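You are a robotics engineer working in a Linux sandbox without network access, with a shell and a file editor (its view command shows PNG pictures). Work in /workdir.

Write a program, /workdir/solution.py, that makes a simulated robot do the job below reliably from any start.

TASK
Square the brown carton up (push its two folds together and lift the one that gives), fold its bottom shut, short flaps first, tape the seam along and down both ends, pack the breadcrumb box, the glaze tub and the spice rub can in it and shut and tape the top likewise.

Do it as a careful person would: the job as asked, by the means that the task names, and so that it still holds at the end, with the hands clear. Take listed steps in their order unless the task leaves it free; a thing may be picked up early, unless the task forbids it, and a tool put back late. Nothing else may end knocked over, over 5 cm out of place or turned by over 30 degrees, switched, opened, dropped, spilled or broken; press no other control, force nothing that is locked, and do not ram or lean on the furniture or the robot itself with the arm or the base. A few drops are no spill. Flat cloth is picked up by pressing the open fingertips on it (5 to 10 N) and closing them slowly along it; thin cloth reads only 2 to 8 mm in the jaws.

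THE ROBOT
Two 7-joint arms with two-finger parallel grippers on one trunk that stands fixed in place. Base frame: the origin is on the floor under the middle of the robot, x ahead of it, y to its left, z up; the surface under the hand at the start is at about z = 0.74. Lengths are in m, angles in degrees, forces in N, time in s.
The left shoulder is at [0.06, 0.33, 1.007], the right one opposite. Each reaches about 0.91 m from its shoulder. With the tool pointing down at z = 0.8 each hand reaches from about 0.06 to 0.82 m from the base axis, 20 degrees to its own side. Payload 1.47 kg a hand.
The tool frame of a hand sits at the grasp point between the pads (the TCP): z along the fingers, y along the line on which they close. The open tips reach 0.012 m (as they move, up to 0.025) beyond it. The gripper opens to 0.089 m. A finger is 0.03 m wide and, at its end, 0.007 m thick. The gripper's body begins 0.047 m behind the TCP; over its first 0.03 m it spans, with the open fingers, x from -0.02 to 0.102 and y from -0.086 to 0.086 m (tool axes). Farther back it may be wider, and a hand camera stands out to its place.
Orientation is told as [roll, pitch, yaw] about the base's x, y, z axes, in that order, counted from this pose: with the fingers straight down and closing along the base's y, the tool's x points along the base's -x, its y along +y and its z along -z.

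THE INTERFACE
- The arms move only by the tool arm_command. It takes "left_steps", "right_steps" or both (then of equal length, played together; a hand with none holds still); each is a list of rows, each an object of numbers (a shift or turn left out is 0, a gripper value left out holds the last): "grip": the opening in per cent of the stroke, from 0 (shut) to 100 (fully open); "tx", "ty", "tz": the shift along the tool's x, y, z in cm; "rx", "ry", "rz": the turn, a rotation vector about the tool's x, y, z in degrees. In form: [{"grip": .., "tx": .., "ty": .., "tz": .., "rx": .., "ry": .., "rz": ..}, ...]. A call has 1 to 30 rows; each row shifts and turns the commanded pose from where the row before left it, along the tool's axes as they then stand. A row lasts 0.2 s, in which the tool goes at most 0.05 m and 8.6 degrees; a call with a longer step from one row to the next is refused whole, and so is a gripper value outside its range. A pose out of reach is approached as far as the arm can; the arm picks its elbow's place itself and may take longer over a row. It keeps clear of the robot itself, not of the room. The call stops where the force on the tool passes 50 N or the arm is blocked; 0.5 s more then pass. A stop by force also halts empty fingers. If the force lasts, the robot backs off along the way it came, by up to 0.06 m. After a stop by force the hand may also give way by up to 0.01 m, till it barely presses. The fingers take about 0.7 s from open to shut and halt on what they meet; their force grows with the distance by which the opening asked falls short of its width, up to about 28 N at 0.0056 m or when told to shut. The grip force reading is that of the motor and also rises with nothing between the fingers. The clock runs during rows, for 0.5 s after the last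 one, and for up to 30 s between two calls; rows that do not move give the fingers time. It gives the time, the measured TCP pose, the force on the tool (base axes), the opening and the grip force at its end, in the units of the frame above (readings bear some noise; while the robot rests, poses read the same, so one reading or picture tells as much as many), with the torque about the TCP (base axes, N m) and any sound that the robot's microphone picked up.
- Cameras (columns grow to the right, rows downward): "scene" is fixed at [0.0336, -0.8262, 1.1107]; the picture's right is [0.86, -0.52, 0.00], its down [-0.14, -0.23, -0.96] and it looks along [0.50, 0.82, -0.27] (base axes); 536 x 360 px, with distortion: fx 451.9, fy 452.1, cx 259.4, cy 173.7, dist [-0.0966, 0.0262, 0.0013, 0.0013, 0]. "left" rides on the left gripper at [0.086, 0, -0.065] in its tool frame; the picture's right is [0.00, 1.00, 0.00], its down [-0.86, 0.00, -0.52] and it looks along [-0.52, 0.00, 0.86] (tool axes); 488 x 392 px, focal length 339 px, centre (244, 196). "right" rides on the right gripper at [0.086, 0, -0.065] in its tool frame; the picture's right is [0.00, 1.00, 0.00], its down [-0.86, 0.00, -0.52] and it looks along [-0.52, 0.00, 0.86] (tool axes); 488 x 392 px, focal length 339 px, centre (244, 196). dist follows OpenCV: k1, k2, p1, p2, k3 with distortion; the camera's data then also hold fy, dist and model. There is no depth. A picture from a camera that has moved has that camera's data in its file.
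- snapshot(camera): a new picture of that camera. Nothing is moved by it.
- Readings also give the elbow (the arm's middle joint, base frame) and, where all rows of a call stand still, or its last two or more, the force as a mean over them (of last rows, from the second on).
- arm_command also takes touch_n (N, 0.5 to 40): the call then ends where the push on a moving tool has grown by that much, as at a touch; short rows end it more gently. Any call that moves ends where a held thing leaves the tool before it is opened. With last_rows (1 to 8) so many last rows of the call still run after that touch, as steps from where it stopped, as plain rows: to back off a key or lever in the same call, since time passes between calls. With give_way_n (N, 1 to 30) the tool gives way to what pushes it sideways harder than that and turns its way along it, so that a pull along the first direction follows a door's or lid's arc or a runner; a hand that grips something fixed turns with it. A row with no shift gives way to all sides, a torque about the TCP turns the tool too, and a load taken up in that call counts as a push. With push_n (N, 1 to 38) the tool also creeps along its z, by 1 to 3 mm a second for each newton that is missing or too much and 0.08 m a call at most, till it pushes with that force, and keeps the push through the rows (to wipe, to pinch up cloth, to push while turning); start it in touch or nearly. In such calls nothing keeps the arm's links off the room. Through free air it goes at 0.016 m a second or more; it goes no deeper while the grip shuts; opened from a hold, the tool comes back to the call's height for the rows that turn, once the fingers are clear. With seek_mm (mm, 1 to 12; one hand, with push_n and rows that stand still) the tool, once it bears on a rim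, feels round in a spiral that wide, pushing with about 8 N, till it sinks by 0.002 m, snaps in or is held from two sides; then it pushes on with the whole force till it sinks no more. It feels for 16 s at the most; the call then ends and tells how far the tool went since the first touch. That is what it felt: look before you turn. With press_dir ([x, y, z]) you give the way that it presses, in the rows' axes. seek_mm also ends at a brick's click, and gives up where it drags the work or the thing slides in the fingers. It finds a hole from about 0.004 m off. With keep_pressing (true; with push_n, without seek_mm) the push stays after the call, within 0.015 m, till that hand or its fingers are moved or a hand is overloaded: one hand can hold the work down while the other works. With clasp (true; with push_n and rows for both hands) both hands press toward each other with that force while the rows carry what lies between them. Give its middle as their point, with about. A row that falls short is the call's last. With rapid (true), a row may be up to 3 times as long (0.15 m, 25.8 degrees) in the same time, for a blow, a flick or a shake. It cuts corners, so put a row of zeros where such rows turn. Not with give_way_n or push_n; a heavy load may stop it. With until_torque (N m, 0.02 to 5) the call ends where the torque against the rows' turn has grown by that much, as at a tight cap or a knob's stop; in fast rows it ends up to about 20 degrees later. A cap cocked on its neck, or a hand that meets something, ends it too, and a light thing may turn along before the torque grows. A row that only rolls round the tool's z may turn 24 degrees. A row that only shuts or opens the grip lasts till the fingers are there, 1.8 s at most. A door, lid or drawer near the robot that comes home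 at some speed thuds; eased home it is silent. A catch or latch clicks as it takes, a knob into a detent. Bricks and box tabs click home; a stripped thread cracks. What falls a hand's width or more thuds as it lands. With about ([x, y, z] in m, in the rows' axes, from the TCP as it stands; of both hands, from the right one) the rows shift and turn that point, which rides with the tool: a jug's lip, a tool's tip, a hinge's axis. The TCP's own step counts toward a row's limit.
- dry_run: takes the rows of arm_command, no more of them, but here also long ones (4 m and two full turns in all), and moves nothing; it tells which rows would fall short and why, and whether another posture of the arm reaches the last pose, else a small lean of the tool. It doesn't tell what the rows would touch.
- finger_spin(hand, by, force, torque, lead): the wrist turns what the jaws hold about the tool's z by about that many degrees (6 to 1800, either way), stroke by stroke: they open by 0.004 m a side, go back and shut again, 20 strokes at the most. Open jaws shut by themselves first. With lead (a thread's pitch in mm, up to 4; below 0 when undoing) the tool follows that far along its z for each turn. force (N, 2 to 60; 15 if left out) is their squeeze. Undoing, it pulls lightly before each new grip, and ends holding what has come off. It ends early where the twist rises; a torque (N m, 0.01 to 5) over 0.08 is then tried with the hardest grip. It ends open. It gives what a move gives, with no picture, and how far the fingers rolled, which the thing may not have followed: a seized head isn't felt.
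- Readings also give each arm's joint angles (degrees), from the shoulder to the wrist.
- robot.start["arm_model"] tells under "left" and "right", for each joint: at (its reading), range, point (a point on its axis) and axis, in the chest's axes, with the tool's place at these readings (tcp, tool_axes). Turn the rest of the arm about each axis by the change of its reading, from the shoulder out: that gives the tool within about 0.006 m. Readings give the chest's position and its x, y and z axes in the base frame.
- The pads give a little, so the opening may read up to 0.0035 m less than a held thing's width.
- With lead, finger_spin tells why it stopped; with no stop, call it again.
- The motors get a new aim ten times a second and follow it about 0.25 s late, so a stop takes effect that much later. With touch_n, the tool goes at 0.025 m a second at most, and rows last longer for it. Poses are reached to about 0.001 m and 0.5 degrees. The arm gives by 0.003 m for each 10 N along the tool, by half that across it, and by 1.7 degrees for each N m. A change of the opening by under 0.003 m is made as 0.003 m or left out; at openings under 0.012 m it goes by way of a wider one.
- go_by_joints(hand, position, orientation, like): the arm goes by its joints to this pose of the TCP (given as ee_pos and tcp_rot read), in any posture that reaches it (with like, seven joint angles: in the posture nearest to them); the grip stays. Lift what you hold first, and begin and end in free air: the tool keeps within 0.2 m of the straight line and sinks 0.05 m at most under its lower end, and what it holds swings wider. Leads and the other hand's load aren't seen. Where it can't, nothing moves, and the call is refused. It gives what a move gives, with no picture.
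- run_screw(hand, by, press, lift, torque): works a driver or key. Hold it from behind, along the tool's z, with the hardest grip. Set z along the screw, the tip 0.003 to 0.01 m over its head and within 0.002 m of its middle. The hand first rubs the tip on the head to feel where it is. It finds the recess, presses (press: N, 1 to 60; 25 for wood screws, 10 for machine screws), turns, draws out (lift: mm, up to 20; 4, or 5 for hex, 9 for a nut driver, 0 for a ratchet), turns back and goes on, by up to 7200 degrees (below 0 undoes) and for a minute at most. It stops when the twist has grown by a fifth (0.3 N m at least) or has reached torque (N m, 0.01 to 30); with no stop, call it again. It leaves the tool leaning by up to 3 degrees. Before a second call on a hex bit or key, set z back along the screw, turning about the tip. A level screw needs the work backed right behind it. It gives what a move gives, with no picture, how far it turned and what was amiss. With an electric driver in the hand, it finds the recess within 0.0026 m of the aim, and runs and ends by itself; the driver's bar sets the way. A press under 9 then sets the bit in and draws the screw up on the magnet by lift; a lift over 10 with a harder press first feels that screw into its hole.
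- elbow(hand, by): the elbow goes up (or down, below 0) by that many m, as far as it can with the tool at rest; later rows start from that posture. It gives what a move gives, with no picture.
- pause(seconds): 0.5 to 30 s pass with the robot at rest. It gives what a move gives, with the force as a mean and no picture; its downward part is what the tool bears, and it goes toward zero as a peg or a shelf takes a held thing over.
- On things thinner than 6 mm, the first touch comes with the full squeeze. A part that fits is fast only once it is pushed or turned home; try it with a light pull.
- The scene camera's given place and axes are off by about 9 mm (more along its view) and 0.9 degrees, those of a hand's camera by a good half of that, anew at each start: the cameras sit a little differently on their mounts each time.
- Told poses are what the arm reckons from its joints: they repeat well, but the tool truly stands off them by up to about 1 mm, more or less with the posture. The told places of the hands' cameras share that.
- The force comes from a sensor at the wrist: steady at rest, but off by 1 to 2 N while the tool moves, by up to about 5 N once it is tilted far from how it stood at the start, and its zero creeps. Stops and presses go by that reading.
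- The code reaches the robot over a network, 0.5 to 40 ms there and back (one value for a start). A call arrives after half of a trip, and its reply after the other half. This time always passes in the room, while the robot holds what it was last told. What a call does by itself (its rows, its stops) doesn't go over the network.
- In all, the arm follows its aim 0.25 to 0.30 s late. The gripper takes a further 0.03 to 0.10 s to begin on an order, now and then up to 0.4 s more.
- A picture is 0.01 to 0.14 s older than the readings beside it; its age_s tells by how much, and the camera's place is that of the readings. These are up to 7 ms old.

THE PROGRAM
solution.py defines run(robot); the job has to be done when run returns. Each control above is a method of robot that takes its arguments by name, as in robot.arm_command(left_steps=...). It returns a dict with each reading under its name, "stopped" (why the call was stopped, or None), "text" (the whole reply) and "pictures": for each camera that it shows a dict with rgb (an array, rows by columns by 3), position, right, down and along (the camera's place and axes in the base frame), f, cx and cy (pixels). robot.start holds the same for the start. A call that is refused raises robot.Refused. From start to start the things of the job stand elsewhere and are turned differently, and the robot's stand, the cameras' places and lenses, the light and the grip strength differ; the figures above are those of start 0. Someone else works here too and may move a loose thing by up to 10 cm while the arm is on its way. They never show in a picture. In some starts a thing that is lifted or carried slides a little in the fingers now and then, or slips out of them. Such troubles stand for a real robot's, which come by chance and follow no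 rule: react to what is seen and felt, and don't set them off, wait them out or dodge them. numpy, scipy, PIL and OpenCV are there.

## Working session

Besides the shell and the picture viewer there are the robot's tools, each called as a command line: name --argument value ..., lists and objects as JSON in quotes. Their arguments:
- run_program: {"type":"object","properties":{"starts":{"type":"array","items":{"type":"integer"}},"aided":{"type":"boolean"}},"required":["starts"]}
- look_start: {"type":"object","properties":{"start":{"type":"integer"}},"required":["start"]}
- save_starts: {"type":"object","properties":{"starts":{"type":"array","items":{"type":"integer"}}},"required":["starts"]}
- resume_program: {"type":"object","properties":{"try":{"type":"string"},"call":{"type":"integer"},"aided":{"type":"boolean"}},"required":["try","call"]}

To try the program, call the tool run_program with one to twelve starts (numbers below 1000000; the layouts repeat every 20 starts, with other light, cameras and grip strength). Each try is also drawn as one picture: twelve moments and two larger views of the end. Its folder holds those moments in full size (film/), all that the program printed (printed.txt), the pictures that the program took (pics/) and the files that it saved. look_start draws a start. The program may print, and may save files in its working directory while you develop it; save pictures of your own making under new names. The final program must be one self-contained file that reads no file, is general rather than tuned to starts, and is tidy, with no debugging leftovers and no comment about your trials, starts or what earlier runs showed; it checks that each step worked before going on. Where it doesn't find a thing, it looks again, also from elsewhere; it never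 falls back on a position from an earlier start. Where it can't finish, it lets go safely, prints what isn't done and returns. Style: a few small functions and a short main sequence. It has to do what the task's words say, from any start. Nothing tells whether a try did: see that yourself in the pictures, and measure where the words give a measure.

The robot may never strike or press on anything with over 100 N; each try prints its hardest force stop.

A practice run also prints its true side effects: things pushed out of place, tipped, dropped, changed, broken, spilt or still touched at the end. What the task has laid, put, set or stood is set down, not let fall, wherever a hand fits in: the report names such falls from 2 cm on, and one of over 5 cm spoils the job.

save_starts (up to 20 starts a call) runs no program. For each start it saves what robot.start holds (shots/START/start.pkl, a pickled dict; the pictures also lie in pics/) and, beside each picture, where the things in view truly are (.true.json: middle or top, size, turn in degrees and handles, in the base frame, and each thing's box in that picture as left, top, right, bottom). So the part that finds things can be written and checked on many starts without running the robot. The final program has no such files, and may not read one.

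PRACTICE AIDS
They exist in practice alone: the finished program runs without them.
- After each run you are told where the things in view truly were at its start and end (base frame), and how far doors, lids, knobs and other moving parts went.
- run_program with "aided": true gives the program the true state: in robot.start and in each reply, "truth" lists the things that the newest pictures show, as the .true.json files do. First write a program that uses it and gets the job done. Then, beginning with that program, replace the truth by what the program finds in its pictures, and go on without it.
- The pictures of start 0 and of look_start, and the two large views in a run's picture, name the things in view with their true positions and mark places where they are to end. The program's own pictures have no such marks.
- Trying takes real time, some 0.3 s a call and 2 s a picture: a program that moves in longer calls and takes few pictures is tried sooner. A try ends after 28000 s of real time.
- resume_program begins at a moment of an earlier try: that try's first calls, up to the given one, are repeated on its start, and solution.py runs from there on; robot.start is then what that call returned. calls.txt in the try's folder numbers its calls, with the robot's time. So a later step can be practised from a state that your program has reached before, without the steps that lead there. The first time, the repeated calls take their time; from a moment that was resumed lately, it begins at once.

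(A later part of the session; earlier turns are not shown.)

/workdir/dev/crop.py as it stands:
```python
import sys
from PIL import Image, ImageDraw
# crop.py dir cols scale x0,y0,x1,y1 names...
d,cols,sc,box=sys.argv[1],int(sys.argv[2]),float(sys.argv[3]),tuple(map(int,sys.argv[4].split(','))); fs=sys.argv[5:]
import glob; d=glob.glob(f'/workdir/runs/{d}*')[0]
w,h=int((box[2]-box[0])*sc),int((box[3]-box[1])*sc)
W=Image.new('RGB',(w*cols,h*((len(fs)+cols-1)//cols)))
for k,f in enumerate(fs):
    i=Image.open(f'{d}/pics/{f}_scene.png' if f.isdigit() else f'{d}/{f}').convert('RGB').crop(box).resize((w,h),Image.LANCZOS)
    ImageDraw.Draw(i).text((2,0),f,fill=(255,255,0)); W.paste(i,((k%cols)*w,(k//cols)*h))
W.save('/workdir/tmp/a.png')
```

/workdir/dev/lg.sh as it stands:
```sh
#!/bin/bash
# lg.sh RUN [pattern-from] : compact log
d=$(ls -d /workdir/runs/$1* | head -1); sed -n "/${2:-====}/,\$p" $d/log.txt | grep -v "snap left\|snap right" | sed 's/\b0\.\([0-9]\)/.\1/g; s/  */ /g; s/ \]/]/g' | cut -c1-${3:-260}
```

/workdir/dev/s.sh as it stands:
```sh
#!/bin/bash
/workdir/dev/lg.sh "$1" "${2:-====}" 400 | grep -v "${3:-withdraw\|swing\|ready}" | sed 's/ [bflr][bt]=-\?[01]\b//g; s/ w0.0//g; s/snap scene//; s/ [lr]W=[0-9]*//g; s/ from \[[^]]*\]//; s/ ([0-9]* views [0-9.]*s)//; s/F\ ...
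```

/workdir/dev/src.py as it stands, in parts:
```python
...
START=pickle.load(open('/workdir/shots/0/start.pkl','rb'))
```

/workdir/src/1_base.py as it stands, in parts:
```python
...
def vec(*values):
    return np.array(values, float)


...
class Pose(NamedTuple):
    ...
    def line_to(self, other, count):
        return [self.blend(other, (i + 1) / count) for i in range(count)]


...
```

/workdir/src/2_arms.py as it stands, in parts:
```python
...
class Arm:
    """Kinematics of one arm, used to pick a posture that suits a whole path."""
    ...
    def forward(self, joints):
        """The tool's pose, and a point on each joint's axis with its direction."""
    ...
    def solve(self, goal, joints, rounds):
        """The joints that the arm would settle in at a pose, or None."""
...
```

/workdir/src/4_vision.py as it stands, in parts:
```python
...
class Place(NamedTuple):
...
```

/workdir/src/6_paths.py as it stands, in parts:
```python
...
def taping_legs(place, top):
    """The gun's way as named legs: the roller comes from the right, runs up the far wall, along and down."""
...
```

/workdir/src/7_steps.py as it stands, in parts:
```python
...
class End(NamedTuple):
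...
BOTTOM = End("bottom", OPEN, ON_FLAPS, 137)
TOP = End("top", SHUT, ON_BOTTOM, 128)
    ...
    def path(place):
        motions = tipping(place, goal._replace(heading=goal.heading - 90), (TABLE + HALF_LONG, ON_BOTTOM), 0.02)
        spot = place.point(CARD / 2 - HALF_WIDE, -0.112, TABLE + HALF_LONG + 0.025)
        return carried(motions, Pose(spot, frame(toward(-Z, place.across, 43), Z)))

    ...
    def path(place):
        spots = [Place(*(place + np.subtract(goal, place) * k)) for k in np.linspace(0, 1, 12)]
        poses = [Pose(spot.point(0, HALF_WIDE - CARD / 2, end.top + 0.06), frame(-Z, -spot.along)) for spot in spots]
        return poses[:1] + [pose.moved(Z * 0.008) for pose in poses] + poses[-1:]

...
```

```bash
cd /workdir; dev/s.sh 047 "==== 13" 'withdraw\|swing\|ready\|press>shift' 170| tail -90
```

```text
427 565.2 swivel>carry r3 |L [.42 .03 1.177] |R [.44 -.114 .906] w36.1
428 566.4 swivel>carry>take>grip r1 |L [.42 .03 1.177] |R [.44 -.114 .906] w3.5
429 569.3 swivel>carry r12 |L [.42 .03 1.177] |R [.419 -.18 .914] F[-.3 .9 -1.6] w3.5
430 mid=[ .389 -.112 .796] yaw=-156.0 tilt=93 bb=90 bt=-2 bW=92 fb=90 ft=-3 lb=90 lt=71 rb=90 rt=73
431 570.1 swivel>carry r1 |L [.42 .03 1.177] |R [.413 -.184 .914] w3.5
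432 571.1 swivel>carry r2 |L [.42 .03 1.177] |R [.413 -.184 .906] w3.5
433 572.1 swivel>let_flap_go>release>grip r1 |L [.42 .03 1.177] |R [.413 -.184 .906] w36.1
434 573.2 swivel>let_flap_go r3 |L [.42 .03 1.177] |R [.413 -.184 .956] w36.1
 FIT#5 swivel>find>identify carton[0/1] .87 [ .388 -.111 -162.238] TRUE mid=[ .391 -.111 .792] yaw=-163.0 tilt=90 bb=90 bt=-2 bW=93 fb=90 ft=-4 lt=71 rb=90 rt=73
 FIT#6 swivel>find>identify carton[0/1] .87 [ .388 -.111 -162.217] TRUE mid=[ .391 -.111 .792] yaw=-163.0 tilt=90 bb=90 bt=-2 bW=93 fb=90 ft=-4 lt=71 rb=90 rt=73
441 mid=[ .391 -.111 .792] yaw=-163.0 tilt=90 bt=-2 bW=93 ft=-4 lt=71 rb=90 rt=73
==== 16 fold the top's long flaps (after call 441)
 FIT#7 fold_long_flaps>approach carton[0/1] .76 [ .389 -.109 -162.396] TRUE mid=[ .391 -.111 .792] yaw=-163.0 tilt=90 bb=90 bt=-2 bW=93 fb=90 ft=-4 lb=90 lt=71 rb=90 rt=7
449 591.2 fold_long_flaps l3 r3 |L [.359 -.024 .958] |R [.397 -.14 .88] w88.9
450 593.0 fold_long_flaps l6 r6 |L [.36 -.024 .94] F[-1.6 .7 6.] |R [.399 -.14 .841] F[.9 -.5 3.7] w88.9
451 mid=[ .391 -.111 .792] yaw=-163.0 tilt=90 bb=90 bW=93 fb=90 ft=-4 lb=90 lt=101 rb=90 rt=102
452 596.0 fold_long_flaps l12 |L [.373 -.064 .912] F[.6 1.2 5.8] |R [.399 -.14 .841] F[.6 -.4 3.3] w88.9
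453 mid=[ .391 -.111 .792] yaw=-163.0 tilt=90 bb=90 bt=42 bW=93 fb=90 ft=-4 lb=90 lt=102 rb=90 rt=103
454 597.5 fold_long_flaps l5 |L [.375 -.067 .895] F[.3 .7 8.] |R [.399 -.14 .841] F[1.1 -.3 3.] w88.9
455 mid=[ .391 -.111 .792] yaw=-163.0 tilt=90 bb=90 bt=57 bW=93 fb=90 ft=-4 lb=90 lt=102 rb=90 rt=103
456 598.7 fold_long_flaps r3 |L [.374 -.067 .894] F[.5 .6 7.1] |R [.397 -.139 .971] w88.9
457 600.6 fold_long_flaps r6 |L [.374 -.067 .894] F[-.1 1.1 7.] |R [.416 -.199 .947] 
458 mid=[ .391 -.111 .792] yaw=-163.0 tilt=90 bb=90 bt=57 bW=93 fb=90 ft=-4 lb=90 lt=86 rb=90 rt=89
459 602.4 fold_long_flaps l6 |L [.376 -.073 .879] F[-.7 .5 7.4] |R [.416 -.199 .947] 
460 mid=[ .391 -.111 .792] yaw=-163.0 tilt=90 bb=90 bt=80 bW=93 fb=90 ft=-4 lb=90 lt=89 rb=90 rt=89
468 610.8 fold_long_flaps r12 |L [.376 -.074 .872] F[-.7 .6 11.7] |R [.406 -.159 .912] F[0. -.7 5.8]
469 mid=[ .391 -.111 .792] yaw=-163.0 tilt=90 bb=90 bt=90 bW=93 fb=90 ft=43 lb=90 lt=90 rb=90 rt=90
470 613.6 fold_long_flaps r11 |L [.376 -.074 .872] F[-.4 .5 11.5] |R [.404 -.15 .88] F[1.1 -.3 7.3]
471 mid=[ .391 -.111 .792] yaw=-163.0 tilt=90 bb=90 bt=90 bW=93 fb=90 ft=81 lb=90 lt=90 rb=90 rt=90
472 617.1 fold_long_flaps>wait seconds=3 |L [.376 -.074 .872] F[-.5 .6 11.7] |R [.403 -.15 .879] F[1.5 0. 6.5]
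 FIT#8 fold_long_flaps>find>identify carton[0/2] .96 [ .388 -.11 -162.036] TRUE mid=[ .389 -.11 .792] yaw=-163.0 tilt=90 bt=53 bW=93 ft=45 lt=89 rb=90 rt=89
479 mid=[ .389 -.11 .792] yaw=-163.0 tilt=90 bt=53 bW=93 fb=90 ft=45 lt=89 rb=90 rt=89
==== 17 tape the top (after call 479)
 FIT#9 tape>approach carton[0/1] .82 [ .384 -.112 -163.744] TRUE mid=[ .389 -.11 .792] yaw=-163.0 tilt=90 bb=90 bt=53 bW=93 ft=45 lb=90 lt=89 rt=89
484 636.0 tape l1 |L [.306 -.136 .934] w44.0 |R [.42 -.28 1.177] 
485 638.0 tape l7 |L [.308 -.138 .877] F[.8 .1 8.2] w44.9 |R [.42 -.28 1.177] 
486 mid=[ .389 -.111 .792] yaw=-163.0 tilt=90 bb=90 bt=85 bW=93 ft=83 lb=90 lt=90 rt=90
 FIT#10 tape>approach tape gun[0/1] .90 [ .403 -.457 35.575] TRUE [.406, -.455, .769] yaw=36.0 tilt=0
495 650.1 tape r9 |L [.308 -.137 .871] F[-.5 3.6 16.4] w46.0 |R [.386 -.493 .77] w44.4
496 mid=[ .389 -.111 .792] yaw=-163.0 tilt=90 bt=90 bW=93 ft=90 lb=90 lt=90 rt=90
497 651.3 tape>take>grip r1 |L [.308 -.137 .871] F[-.5 3.6 16.3] w46.0 |R [.386 -.492 .77] w22.0
498 654.2 tape r12 |L [.308 -.137 .871] F[-.9 3.9 16.9] w45.1 |R [.43 -.423 1.035] F[-.3 .5 -3.7] w22.0
499 mid=[ .389 -.111 .792] yaw=-163.0 tilt=90 bt=90 bW=93 ft=90 lb=90 lt=90 rt=90
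500 657.4 tape r12 |L [.308 -.137 .871] F[-.7 4.3 17.1] w45.1 |R [.533 -.243 1.105] F[-.4 .7 -4.] w22.0
501 mid=[ .389 -.111 .792] yaw=-163.0 tilt=90 bt=90 bW=93 ft=90 lb=90 lt=90 rt=90
502 660.0 tape r6 |L [.308 -.137 .871] F[-.5 3.9 16.6] w45.1 |R [.563 -.053 1.078] F[.1 .2 -3.8] w22.0
503 mid=[ .389 -.111 .792] yaw=-163.0 tilt=90 bt=90 bW=93 ft=90 lb=90 lt=90 rt=90
504 661.8 tape r6 |L [.308 -.137 .871] F[-.3 3.5 16.3] w45.1 |R [.562 -.054 .963] F[-.1 .5 -3.5] w22.0
505 mid=[ .389 -.111 .792] yaw=-163.0 tilt=90 bt=90 bW=93 ft=90 lb=90 lt=90 rt=90
522 677.6 tape>roll r10 |L [.307 -.138 .87] F[-1.7 3.6 16.4] w45.1 |R [.541 -.06 1.019] F[3.5 1.4 -4.1] w22.9 heard: snap, rip, rip
523 mid=[ .389 -.112 .792] yaw=-163.0 tilt=90 bt=90 bW=93 ft=90 lb=90 lt=90 rt=90
524 679.6 tape r7 |L [.307 -.138 .871] F[-1.7 3.4 16.4] w45.1 |R [.535 -.062 1.033] F[4.6 2. 1.] w22.4 heard: rip
525 mid=[ .389 -.112 .792] yaw=-163.0 tilt=90 bt=90 bW=93 ft=90 lb=90 lt=90 rt=90
527 683.4 tape>roll r12 |L [.307 -.138 .87] F[-1.4 3.4 16.1] w45.1 |R [.466 -.083 1.036] F[2.1 .5 13.7] w22.0 heard: rip, rip
528 mid=[ .389 -.112 .792] yaw=-163.0 tilt=90 bt=90 bW=93 ft=90 lb=90 lt=90 rt=90
529 684.5 tape>roll r3 |L [.307 -.138 .87] F[-1.3 3.3 16.] w45.1 |R [.45 -.088 1.036] F[2.1 .9 16.6] w22.0 heard: rip
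534 696.9 tape l4 |L [.39 -.053 .877] w53.2 |R [.45 -.089 1.036] F[.2 -.2 1.3] w22.0
535 mid=[ .389 -.112 .792] yaw=-163.0 tilt=90 bt=90 bW=93 fb=90 ft=90 lb=90 lt=90 rt=90
544 707.1 tape>roll r12 |L [.392 -.055 .87] F[-2.1 1.7 15.1] w53.7 |R [.388 -.11 1.04] F[4.1 2. 12.8] w22.0 heard: rip, rip
545 mid=[ .39 -.113 .792] yaw=-163.0 tilt=90 bt=90 bW=93 ft=90 lb=90 lt=90 rt=90
546 710.1 tape>roll r12 |L [.392 -.055 .87] F[-1.8 1.2 14.7] w53.7 |R [.322 -.132 1.034] F[1.8 1.3 13.7] w22.9 heard: rip
547 mid=[ .39 -.113 .792] yaw=-163.0 tilt=90 bt=90 bW=93 ft=90 lb=90 lt=90 rt=90
548 711.9 tape>roll r6 |L [.392 -.055 .87] F[-2. 1.4 14.9] w53.7 |R [.289 -.143 1.028] F[1.5 .5 11.2] w22.9 heard: rip
549 mid=[ .39 -.113 .792] yaw=-163.0 tilt=90 bt=90 bW=93 ft=90 lb=90 lt=90 rt=90
550 714.9 tape>roll r12 |L [.392 -.055 .87] F[-1.9 1.6 15.1] w53.7 |R [.222 -.164 1.012] F[.9 0. 2.4] w22.9 heard: rip, rip
551 mid=[ .39 -.113 .792] yaw=-163.0 tilt=90 bt=90 bW=93 ft=90 lb=90 lt=90 rt=90
552 716.1 tape>roll r3 |L [.392 -.055 .87] F[-2.3 2. 15.5] w53.7 |R [.204 -.17 1.008] F[.6 .3 1.4] w22.4 heard: rip
553 719.5 tape r12 |L [.392 -.055 .87] F[-2.2 1.7 15.4] w53.7 |R [.176 -.178 1.002] F[2.5 6. 6.] w22.9 DEVIATES from[-46 -25 21 165 56 121 -18] emu[-48 -28 17 169 49 123 
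554 mid=[ .39 -.113 .792] yaw=-163.0 tilt=90 bt=90 bW=93 ft=90 lb=90 lt=90 rt=90
555 721.9 tape r9 |L [.392 -.055 .87] F[-2.1 1.6 15.1] w53.7 |R [.17 -.179 .98] F[4.8 6.6 3.4] w26.0 the right upper arm leant on something, up to 12 N
556 mid=[ .39 -.113 .792] yaw=-163.0 tilt=90 bt=90 bW=93 ft=90 lb=90 lt=90 rt=90
567 732.5 tape>roll r12 |L [.396 -.053 .87] F[5.1 1.5 12.3] w53.7 |R [.204 -.169 .944] F[-10.6 -3.8 3.] w23.5 heard: snap
568 mid=[ .397 -.11 .792] yaw=-162.0 tilt=90 bt=90 bW=93 ft=90 lb=90 lt=90 rt=90
569 733.5 tape>roll r2 |L [.397 -.052 .87] F[6. 2.2 11.7] w53.7 |R [.212 -.166 .95] F[-13.5 -5.4 6.1] w24.0
570 734.9 tape r4 |L [.396 -.052 .87] F[4.6 2.9 12.9] w53.7 |R [.183 -.176 .952] F[.5 0. -3.9] w22.0
571 mid=[ .399 -.108 .792] yaw=-162.0 tilt=90 bt=90 bW=93 ft=90 lb=90 lt=90 rt=90
572 738.4 tape r12 |L [.396 -.053 .87] F[3.4 2.9 13.4] w53.7 |R [.431 -.249 1.103] F[.2 .1 -3.8] w22.0 DEVIATES from[-23 -12 -4 168 48 106 -14] emu[-22 10 -2 114 63 123 3
573 mid=[ .398 -.109 .792] yaw=-162.0 tilt=90 bt=90 bW=93 ft=90 lb=90 lt=90 rt=90
574 741.4 tape r12 |L [.396 -.053 .87] F[3.6 2.8 13.2] w53.7 |R [.447 -.398 1.048] F[-.1 0. -3.9] w22.0
575 mid=[ .398 -.109 .792] yaw=-162.0 tilt=90 bt=90 bW=93 ft=90 lb=90 lt=90 rt=90
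576 743.3 tape r6 |L [.396 -.053 .87] F[3.8 2.8 13.1] w53.7 |R [.394 -.478 1.006] F[-.1 .3 -3.7] w22.0
577 mid=[ .398 -.109 .792] yaw=-162.0 tilt=90 bt=90 bW=93 ft=90 lb=90 lt=90 rt=90
578 745.5 tape r8 |L [.396 -.053 .87] F[3.4 2.9 13.3] w53.7 |R [.387 -.492 .788] F[-.1 .3 -3.8] w22.0
579 mid=[ .398 -.109 .792] yaw=-162.0 tilt=90 bt=90 bW=93 ft=90 lb=90 lt=90 rt=90
580 747.3 tape r8 touch_n=4 |L [.396 -.052 .871] F[.5 1. 2.5] w52.4 |R [.387 -.492 .771] F[-.2 .1 -3.9] w22.0 STOP stopped in row 6 (right hand): the force on the tool ch
581 mid=[ .398 -.109 .792] yaw=-162.0 tilt=90 bt=90 bW=93 ft=90 lb=90 lt=90 rt=90
582 748.3 tape>release>grip r1 |L [.396 -.053 .871] F[1.1 .7 2.8] w52.4 |R [.387 -.492 .772] w44.9
583 749.4 tape>shift l2 |L [.387 -.024 .92] w51.9 |R [.387 -.491 .772] w44.9
 FIT#11 tape>find>identify carton[0/2] .93 [ .396 -.109 -160.554] TRUE mid=[ .398 -.109 .792] yaw=-162.0 tilt=90 bt=90 bW=93 ft=90 lt=90 rt=90
590 mid=[ .398 -.109 .792] yaw=-162.0 tilt=90 bt=90 bW=93 ft=90 lt=90 rt=90
```

View /workdir/runs/047_start0/film.png

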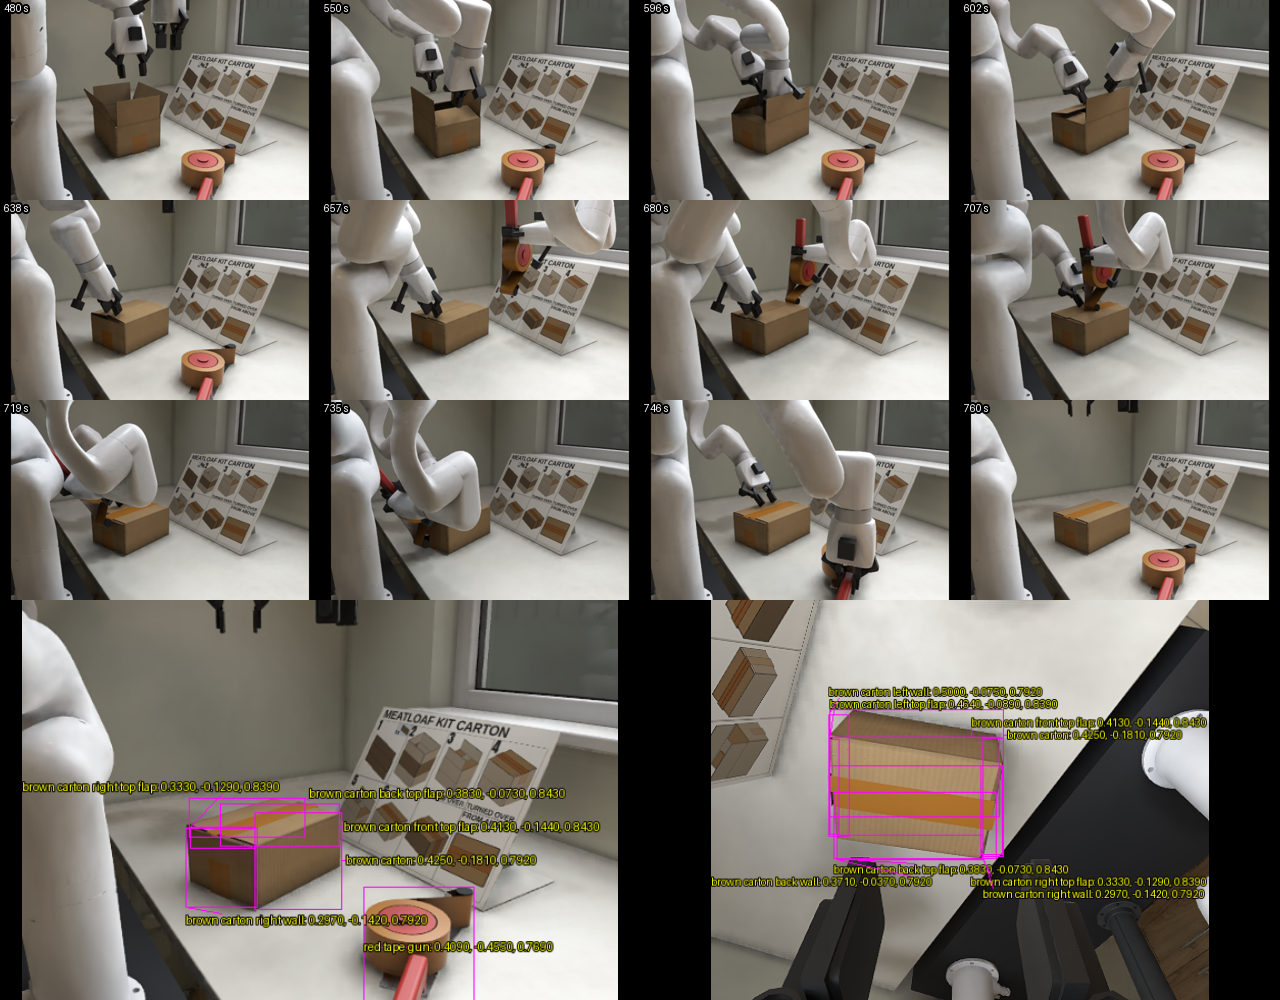

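```bash
cd /workdir; grep -n "leant\|DEVIATES" runs/0[34]*/log.txt | sed 's/|L[^|]*//' | cut -c1-260 | tail -20; sed -n '/^506 /,/^521 /p' runs/047_start0/log.txt | sed 's/|L[^|]*//' | cut -c1-150;  sed -n '/^557 /,/^566 /p' runs/047_start0/log.txt | sed 's/|L[^|]*//' | cut -c1-150
```

```text
runs/039_start0/log.txt:16:274 340.8 lay_over>tumble left=12 right=12 clasp=True push_n=5 |R [0.441 -0.217 0.901] F[0.6 -0.7 0.5] w48.8 STOP stopped in row 4 (left hand): the arm was blocked (hand on something outside); the commanded pose is now the measured o
runs/042_start0/log.txt:37:339 437.8 pack left=5 |R [0.42 -0.28  1.177] F[0.1 0.2 0.4] w0.0 STOP stopped in row 1 (left hand): the arm was blocked (forearm on something outside); the commanded pose is now the measured one the left forearm leant on something, u
runs/047_start0/log.txt:176:553 719.5 tape right=12 |R [0.176 -0.178 1.002] F[2.5 6. 6. ] w22.9 DEVIATES from[-46 -25 21 165 56 121 -18] emu[-48 -28 17 169 49 123 -23] real[-28 -28 -3 170 48 116 -14] the right upper arm leant on something, up to 11 N
runs/047_start0/log.txt:178:555 721.9 tape right=9 |R [0.17 -0.179 0.98 ] F[4.8 6.6 3.4] w26.0 the right upper arm leant on something, up to 12 N
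runs/047_start0/log.txt:180:557 722.6 tape>roll>press>shift right=1 |R [0.171 -0.178 0.979] F[0.8 6.1 1.9] w26.0 the right upper arm leant on something, up to 9 N
runs/047_start0/log.txt:181:558 723.4 tape>roll>press>shift right=1 |R [0.174 -0.177 0.979] F[0.2 3.9 -0.3] w26.0 the right upper arm leant on something, up to 7 N
runs/047_start0/log.txt:182:559 724.2 tape>roll>press>shift right=1 |R [0.176 -0.178 0.979] F[-0.4 3.4 -1.7] w25.5 the right upper arm leant on something, up to 4 N
runs/047_start0/log.txt:195:572 738.4 tape right=12 |R [0.431 -0.249 1.103] F[0.2 0.1 -3.8] w22.0 DEVIATES from[-23 -12 -4 168 48 106 -14] emu[-22 10 -2 114 63 123 31] real[-9 11 -16 114 64 125 30]
506 662.6 tape>roll>press>shift right=1 |R [0.56 -0.056 0.964] F[0.  0.4 -3.8] w22.0
507 663.5 tape>roll>press>shift right=1 |R [0.557 -0.056 0.964] F[0.1 0.6 -3.8] w22.0
508 664.2 tape>roll>press>shift right=1 |R [0.555 -0.057 0.963] F[-0.1 0.4 -3.9] w22.0
509 665.8 tape>roll>press>shift right=1 |R [0.552 -0.056 0.963] F[0.1 0.3 -3.7] w22.0
510 666.6 tape>roll>press>shift right=1 |R [0.55 -0.058 0.964] F[0.7 0.5 -3.8] w22.0
511 667.4 tape>roll>press>shift right=1 |R [0.548 -0.058 0.964] F[2.6 1.1 -3.6] w22.0
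512 668.1 tape>roll>press>shift right=1 |R [0.547 -0.059 0.964] F[3.4 1.4 -3.5] w22.0
513 668.9 tape>roll>press>shift right=1 |R [0.546 -0.059 0.964] F[4.2 1.6 -3.8] w22.0 heard: rip
514 669.7 tape>roll>press>shift right=1 |R [0.545 -0.059 0.964] F[4.7 2.1 -3.6] w22.0
515 670.4 tape>roll>press>shift right=1 |R [0.544 -0.06  0.965] F[4.8 2.5 -3.6] w22.0
516 671.2 tape>roll>press>shift right=1 |R [0.543 -0.059 0.965] F[5.1 2.5 -3.8] w22.4
517 672.0 tape>roll>press>shift right=1 |R [0.543 -0.06  0.964] F[5.5 2.5 -3.7] w22.4
518 672.7 tape>roll>press>shift right=1 |R [0.542 -0.06  0.964] F[5.6 2.5 -4. ] w22.4
519 673.5 tape>roll>press>shift right=1 |R [0.541 -0.06  0.965] F[5.6 2.4 -4.1] w22.4
520 674.3 tape>roll>press>shift right=1 |R [0.541 -0.06  0.964] F[5.9 2.5 -2.9] w22.4
521 675.0 tape>roll>press>shift right=1 |R [0.539 -0.062 0.965] F[6.3 2.7 -3. ] w22.4
557 722.6 tape>roll>press>shift right=1 |R [0.171 -0.178 0.979] F[0.8 6.1 1.9] w26.0 the right upper arm leant on something, up to 9 N
558 723.4 tape>roll>press>shift right=1 |R [0.174 -0.177 0.979] F[0.2 3.9 -0.3] w26.0 the right upper arm leant on something, up to 7 N
559 724.2 tape>roll>press>shift right=1 |R [0.176 -0.178 0.979] F[-0.4 3.4 -1.7] w25.5 the right upper arm leant on something, up to 4 N
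560 724.9 tape>roll>press>shift right=1 |R [0.181 -0.177 0.979] F[0.  2.3 -2.6] w25.3
561 725.7 tape>roll>press>shift right=1 |R [0.183 -0.176 0.979] F[1.1 1.5 -2.6] w24.0
562 726.5 tape>roll>press>shift right=1 |R [0.185 -0.175 0.979] F[-2.5 -1.4 -3. ] w23.5
563 727.2 tape>roll>press>shift right=1 |R [0.186 -0.175 0.979] F[-4.6 -2.3 -1.9] w23.5
564 728.0 tape>roll>press>shift right=1 |R [0.187 -0.174 0.979] F[-5.6 -2.6 -1.8] w23.5
565 728.8 tape>roll>press>shift right=1 |R [0.187 -0.174 0.979] F[-5.8 -2.2 -2.3] w23.5
566 729.5 tape>roll>press>shift right=1 |R [0.189 -0.174 0.979] F[-6.3 -2.4 -2.3] w23.5
```

```bash
cd /workdir; ls runs/047_start0/pics | tail -12 | tr '\n' ' '; ls runs/047_start0/film; python3 - <<'E'
from PIL import Image
import glob
fs=sorted(glob.glob('/workdir/runs/047_start0/pics/*.png'))[-3:]
print(fs)
W=Image.new('RGB',(1500,600))
W.paste(Image.open(fs[0]).resize((488,392)),(0,0)); W.paste(Image.open(fs[1]),(490,0))
W.paste(Image.open(fs[2]).crop((140,160,310,300)).resize((510,420),Image.LANCZOS),(980,0))
W.crop((0,0,1500,420)).save('/workdir/tmp/a.png')
E
```

```text
632_scene.json 632_scene.png 634_scene.json 634_scene.png 636_scene.json 636_scene.png 641_left.json 641_left.png 644_right.json 644_right.png 645_scene.json 645_scene.png 00_480s.png
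01_550s.png
02_596s.png
03_602s.png
04_638s.png
05_657s.png
06_680s.png
07_707s.png
08_719s.png
09_735s.png
10_746s.png
11_760s.png
['/workdir/runs/047_start0/pics/641_left.png', '/workdir/runs/047_start0/pics/644_right.png', '/workdir/runs/047_start0/pics/645_scene.png']
```

View /workdir/tmp/a.png

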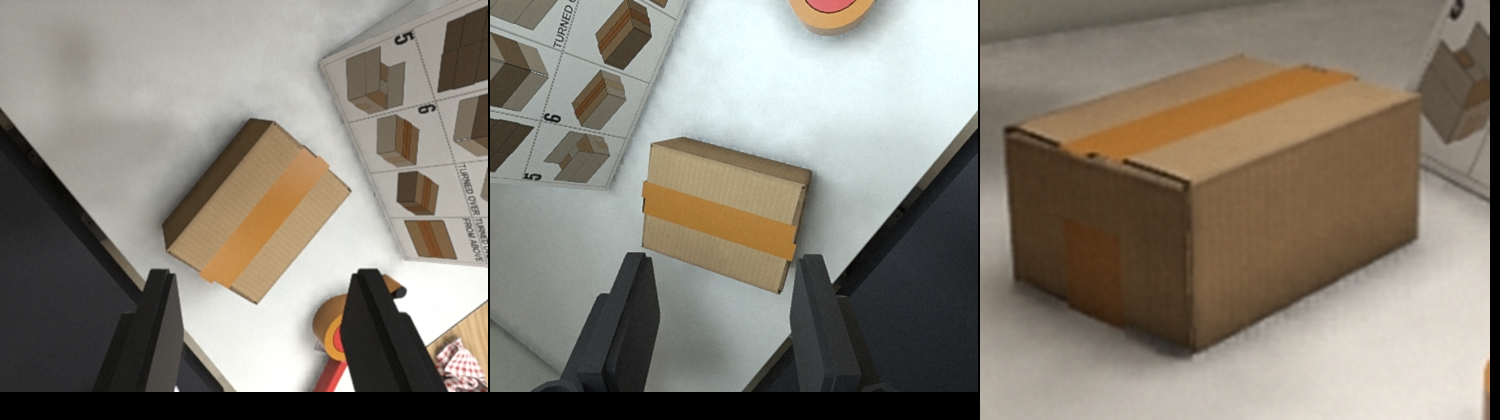

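```bash
cd /workdir; grep "tape" runs/038_start0/log.txt | grep -v "withdraw\|swing\|FIT" | sed 's/|L[^|]*//' | sed 's/tape>//; s/roll>press>shift/p/' | cut -c1-110 | awk '/heard|roll|right=[2-9]|right=[1-9][0-9]/' ; python3 dev/crop.py 047 4 1.5 130,60,380,300 $(ls runs/047_start0/pics | grep scene.png | cut -c1-3 | awk '$1>=555 && $1<=620' | tr '\n' ' '); ls runs/047_start0/pics | grep scene.png | cut -c1-3 | awk '$1>=555 && $1<=620' | tr '\n' ' '
```

```text
175 215.8 approach>ready right=5 |R [0.386 -0.49  0.891] F[-0.1 0.2 0.1] w44.9
177 218.3 tape right=9 |R [0.386 -0.491 0.77 ] F[-0.1 0.2 0.1] w44.9
180 225.9 tape right=30 |R [0.57 -0.054 1.153] F[0.5 -0.4 -4.1] w22.0
182 227.7 tape right=6 |R [0.57 -0.054 1.038] F[0.2 0.4 -3.8] w22.0
203 244.9 roll right=10 |R [0.543 -0.064 1.094] F[3.8 1.3 -3.8] w22.9 heard: rip, rip
205 247.1 tape right=8 |R [0.541 -0.065 1.105] F[0.3 0.5 -2.9] w22.0
207 247.9 p right=1 |R [0.541 -0.064 1.105] F[1.1 0.4 1.1] w22.0 heard: rip
209 252.2 roll right=15 |R [0.458 -0.095 1.107] F[1.7 1.3 13.2] w22.0 heard: rip, rip
225 278.6 roll right=30 |R [0.298 -0.155 1.096] F[1.2 0.2 4.9] w24.9 heard: rip, rip, rip
227 282.2 roll right=15 |R [0.215 -0.186 1.079] F[0.8 0.1 1.2] w22.9 heard: rip, rip
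229 287.2 tape right=22 |R [0.181 -0.199 1.053] F[1.6 0.2 -2. ] w22.0
235 291.0 p right=1 |R [0.189 -0.195 1.052] F[-3.5 -1.2 -3.5] w22.0 heard: rip
242 299.0 roll right=14 |R [0.218 -0.184 1.022] F[-9.8 -4.3 1.6] w22.9 heard: rip, snap
244 300.2 tape right=3 |R [0.195 -0.194 1.025] F[0.2 0.2 -3.9] w22.0
246 307.0 tape right=30 |R [0.396 -0.477 1.008] F[-0.1 0.4 -4. ] w22.0
248 309.1 tape right=8 |R [0.387 -0.49  0.788] F[-0.1 0.1 -4.4] w22.0
250 311.1 tape right=8 touch_n=4 |R [0.388 -0.49  0.77 ] F[-0.4 0. -2.4] w22.0 STOP stopped in row 7 (right ha
556 558 560 578 580 583 590 600 602 604 606 609 611 
```

View /workdir/tmp/a.png

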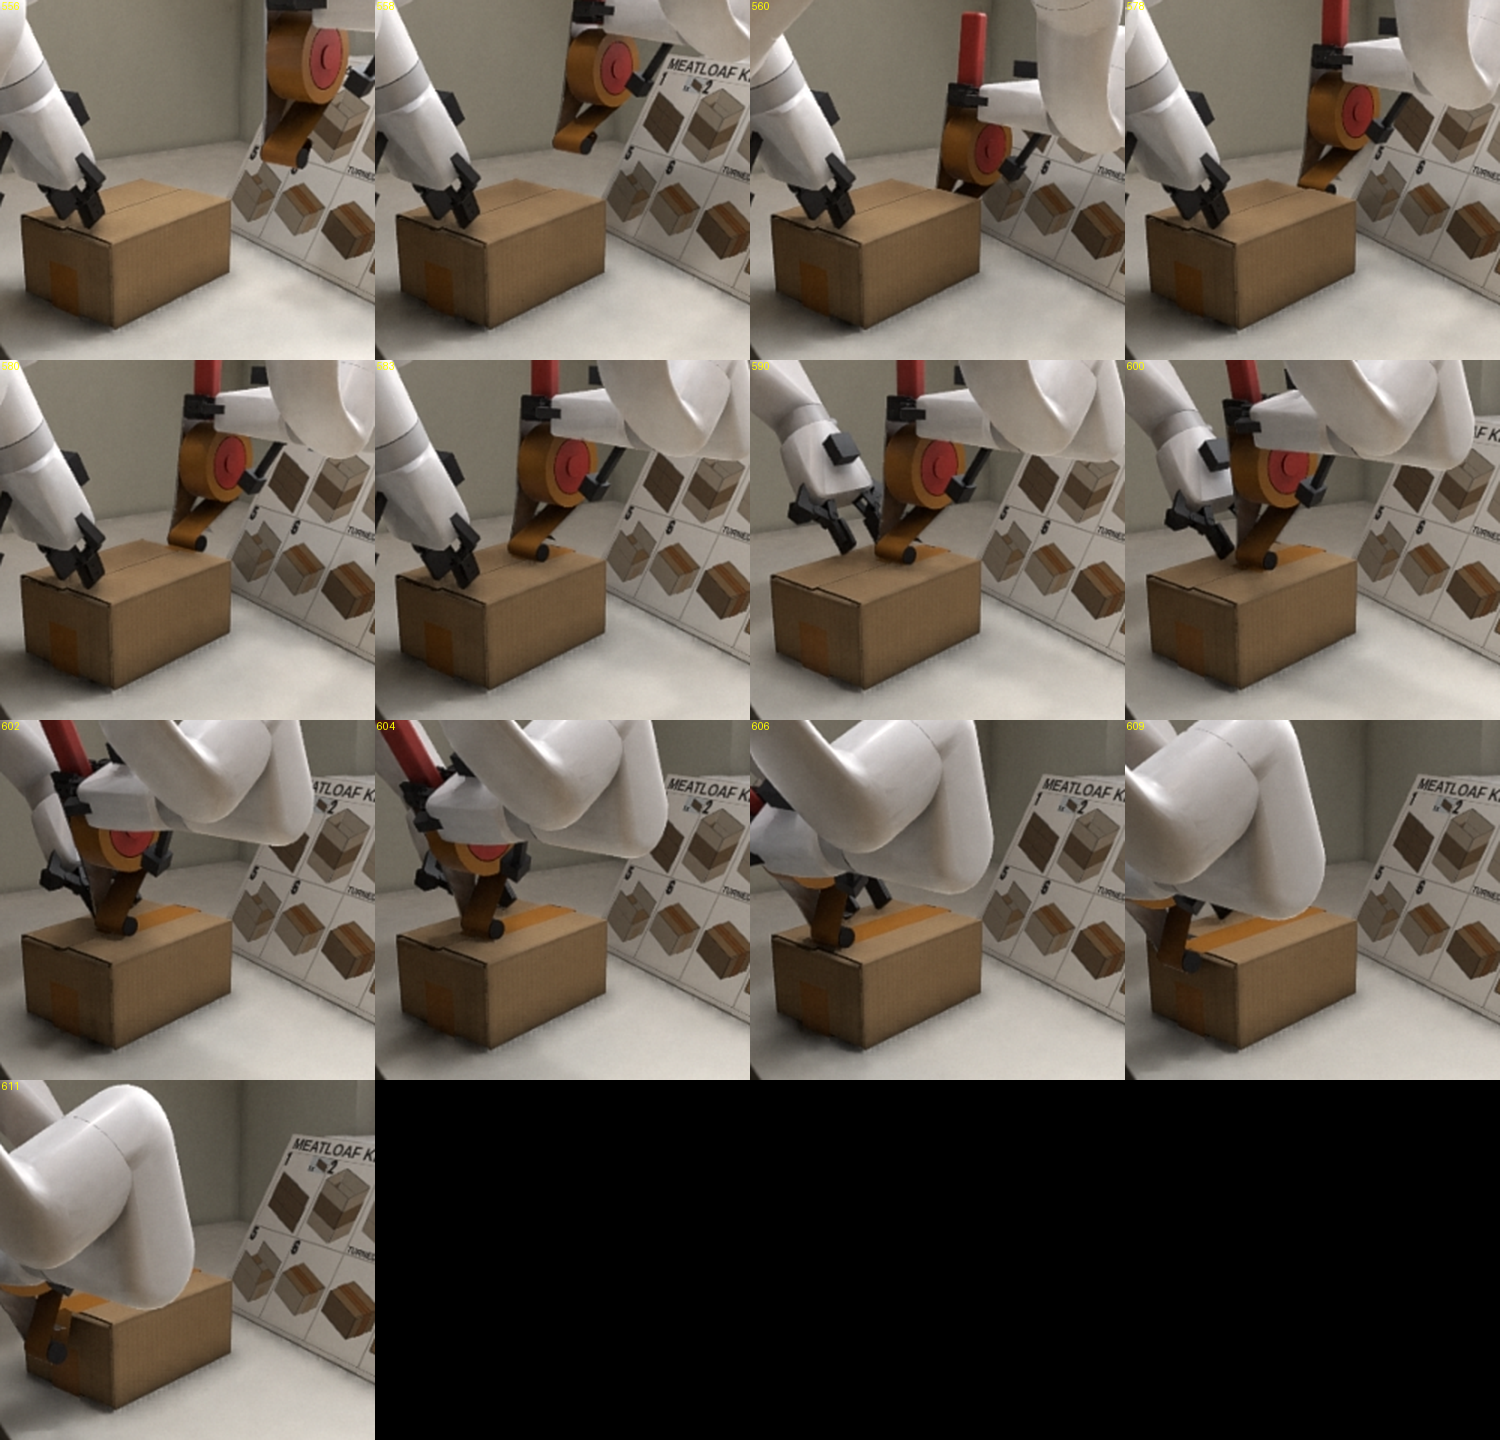

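```bash
cd /workdir; cat dev/src.py; cat > tmp/t2.py <<'E'
exec(open('/workdir/dev/src.py').read())
np.set_printoptions(precision=3,suppress=True,linewidth=200)
A=Arm(START,'right')
def clr(q):
    P,pts,ax=A.forward(np.array(q,float)); out=[]
    for h in (vec(-.118,0,0),):
        e=P.p+P.R@h; d=e-pts[2]; out+= [np.linalg.norm(d-ax[2]*(d@ax[2])), (e-pts[1])@ax[2], (e-pts[1])@ax[1]]
    return np.array(out),P.p,e,pts[1],pts[2],ax[2]
for q in ([-46,-25,21,165,56,121,-18],[-28,-28,-3,170,48,116,-14],[-48,-28,17,169,49,123,-23],[-23,-12,-4,168,48,106,-14]): print(q,*clr(q))
for top,nm in ((TOP.top,'top'),(BOTTOM.top,'bot')):
  for x,y,h in ((.39,-.111,-163),(.38,-.11,-161),(.38,-.06,-161),(.38,-.11,-175),(.38,-.11,-150),(.38,-.06,-150),(.38,-.06,-175),(.38,0,-155),(.42,-.11,-166),(.45,-.11,-168),(.49,-.11,-172)):
    legs=taping_legs(Place(x,y,h),top); path=legs['on'][-1:]+legs['round']+legs['down']+legs['leave']
    o=f'{nm} {x} {y} {h}:'
    for sw in (30,0,-30,-60):
        q=A.solve(path[0],vec(-20-sw,-25,sw,165,56,121,-18),40)
        if q is None: continue
        q0=q.copy(); c=1; j4=0
        for a,b in zip(path,path[1:]):
            for p in a.line_to(b,3):
                q=A.solve(p,q,15) if q is not None else None
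                if q is not None: c=min(c,clr(q)[0][0]); j4=max(j4,q[3])
        o+=f'  J1={q0[0]:.0f},J3={q0[2]:.0f}: {c:.3f} J4={j4:.0f}'
    print(o)
E
python3 tmp/t2.py
```

```text
import sys,glob,pickle,warnings; warnings.simplefilter('ignore')
sys.path.insert(0,'/workdir/dev')
for f in sorted(glob.glob('/workdir/src/*.py')): exec(compile(open(f).read(),f,'exec'))
np.set_printoptions(precision=3,suppress=True,linewidth=200)
START=pickle.load(open('/workdir/shots/0/start.pkl','rb'))
[-46, -25, 21, 165, 56, 121, -18] [0.146 0.099 0.145] [ 0.206 -0.168  1.006] [ 0.128 -0.192  1.092] [ 0.06  -0.33   1.007] [-0.026 -0.241  1.272] [-0.294  0.304  0.906]
[-28, -28, -3, 170, 48, 116, -14] [0.133 0.082 0.133] [ 0.175 -0.178  0.999] [ 0.099 -0.201  1.086] [ 0.06  -0.33   1.007] [-0.062 -0.265  1.266] [-0.415  0.22   0.883]
[-48, -28, 17, 169, 49, 123, -23] [0.113 0.1   0.11 ] [ 0.174 -0.18   0.999] [ 0.095 -0.205  1.083] [ 0.06  -0.33   1.007] [-0.032 -0.228  1.266] [-0.314  0.349  0.883]
[-23, -12, -4, 168, 48, 106, -14] [0.15  0.041 0.148] [ 0.187 -0.178  0.951] [ 0.127 -0.197  1.051] [ 0.06  -0.33   1.007] [ 0.004 -0.306  1.294] [-0.191  0.081  0.978]
top 0.39 -0.111 -163:  J1=-52,J3=26: 0.108 J4=170  J1=-25,J3=-1: 0.127 J4=171  J1=2,J3=-27: 0.136 J4=173  J1=19,J3=-45: 0.134 J4=174
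top 0.38 -0.11 -161:  J1=-52,J3=26: 0.097 J4=169  J1=-25,J3=-1: 0.115 J4=171  J1=2,J3=-28: 0.125 J4=172  J1=19,J3=-46: 0.124 J4=173
top 0.38 -0.06 -161:  J1=-45,J3=32: 0.140 J4=174  J1=-19,J3=6: 0.165 J4=175  J1=7,J3=-20: 0.174 J4=177  J1=25,J3=-37: 0.172 J4=178
top 0.38 -0.11 -175:
top 0.38 -0.11 -150:  J1=-53,J3=30: 0.077 J4=157  J1=-22,J3=-1: 0.082 J4=157  J1=8,J3=-31: 0.085 J4=157  J1=34,J3=-56: 0.086 J4=158
top 0.38 -0.06 -150:  J1=-48,J3=34: 0.115 J4=161  J1=-18,J3=4: 0.124 J4=161  J1=12,J3=-25: 0.129 J4=162  J1=36,J3=-49: 0.130 J4=163
top 0.38 -0.06 -175:
top 0.38 0 -155:  J1=-40,J3=40: 0.181 J4=169  J1=-12,J3=14: 0.201 J4=170  J1=16,J3=-14: 0.206 J4=171  J1=38,J3=-35: 0.205 J4=172
top 0.42 -0.11 -166:  J1=-51,J3=29: 0.138 J4=169  J1=-23,J3=2: 0.155 J4=170  J1=4,J3=-25: 0.160 J4=172  J1=23,J3=-44: 0.158 J4=173
top 0.45 -0.11 -168:  J1=-51,J3=31: 0.165 J4=167  J1=-22,J3=3: 0.178 J4=168  J1=7,J3=-24: 0.181 J4=169  J1=27,J3=-45: 0.180 J4=170
top 0.49 -0.11 -172:  J1=-50,J3=35: 0.207 J4=165  J1=-20,J3=6: 0.217 J4=166  J1=10,J3=-23: 0.218 J4=166  J1=33,J3=-45: 0.208 J4=167
bot 0.39 -0.111 -163:  J1=-53,J3=21: 0.104 J4=168  J1=-26,J3=-2: 0.135 J4=170  J1=-1,J3=-23: 0.151 J4=172  J1=13,J3=-36: 0.158 J4=173
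bot 0.38 -0.11 -161:  J1=-53,J3=21: 0.093 J4=168  J1=-26,J3=-3: 0.124 J4=169  J1=-1,J3=-25: 0.140 J4=171  J1=14,J3=-37: 0.148 J4=172
bot 0.38 -0.06 -161:  J1=-48,J3=26: 0.135 J4=172  J1=-21,J3=4: 0.172 J4=174  J1=4,J3=-16: 0.188 J4=175  J1=18,J3=-28: 0.193 J4=177
bot 0.38 -0.11 -175:  J1=-53,J3=15: 0.184 J4=181  J1=-31,J3=-0: 0.231 J4=181  J1=-11,J3=-15: 1.000 J4=0
bot 0.38 -0.11 -150:  J1=-51,J3=24: 0.082 J4=155  J1=-22,J3=-3: 0.094 J4=156  J1=6,J3=-29: 0.103 J4=156  J1=27,J3=-47: 0.114 J4=158
bot 0.38 -0.06 -150:  J1=-48,J3=29: 0.113 J4=159  J1=-19,J3=3: 0.134 J4=160  J1=9,J3=-22: 0.145 J4=161  J1=29,J3=-40: 0.152 J4=162
bot 0.38 -0.06 -175:
bot 0.38 0 -155:  J1=-42,J3=35: 0.173 J4=168  J1=-14,J3=12: 0.207 J4=169  J1=12,J3=-11: 0.220 J4=170  J1=30,J3=-26: 0.222 J4=171
bot 0.42 -0.11 -166:  J1=-53,J3=24: 0.134 J4=168  J1=-25,J3=1: 0.163 J4=169  J1=1,J3=-21: 0.176 J4=170  J1=16,J3=-35: 0.180 J4=172
bot 0.45 -0.11 -168:  J1=-52,J3=27: 0.163 J4=165  J1=-24,J3=3: 0.187 J4=166  J1=3,J3=-20: 0.197 J4=168  J1=20,J3=-35: 0.200 J4=169
bot 0.49 -0.11 -172:  J1=-51,J3=31: 0.205 J4=163  J1=-22,J3=6: 0.226 J4=164  J1=5,J3=-18: 0.233 J4=165  J1=24,J3=-34: 0.212 J4=166
```

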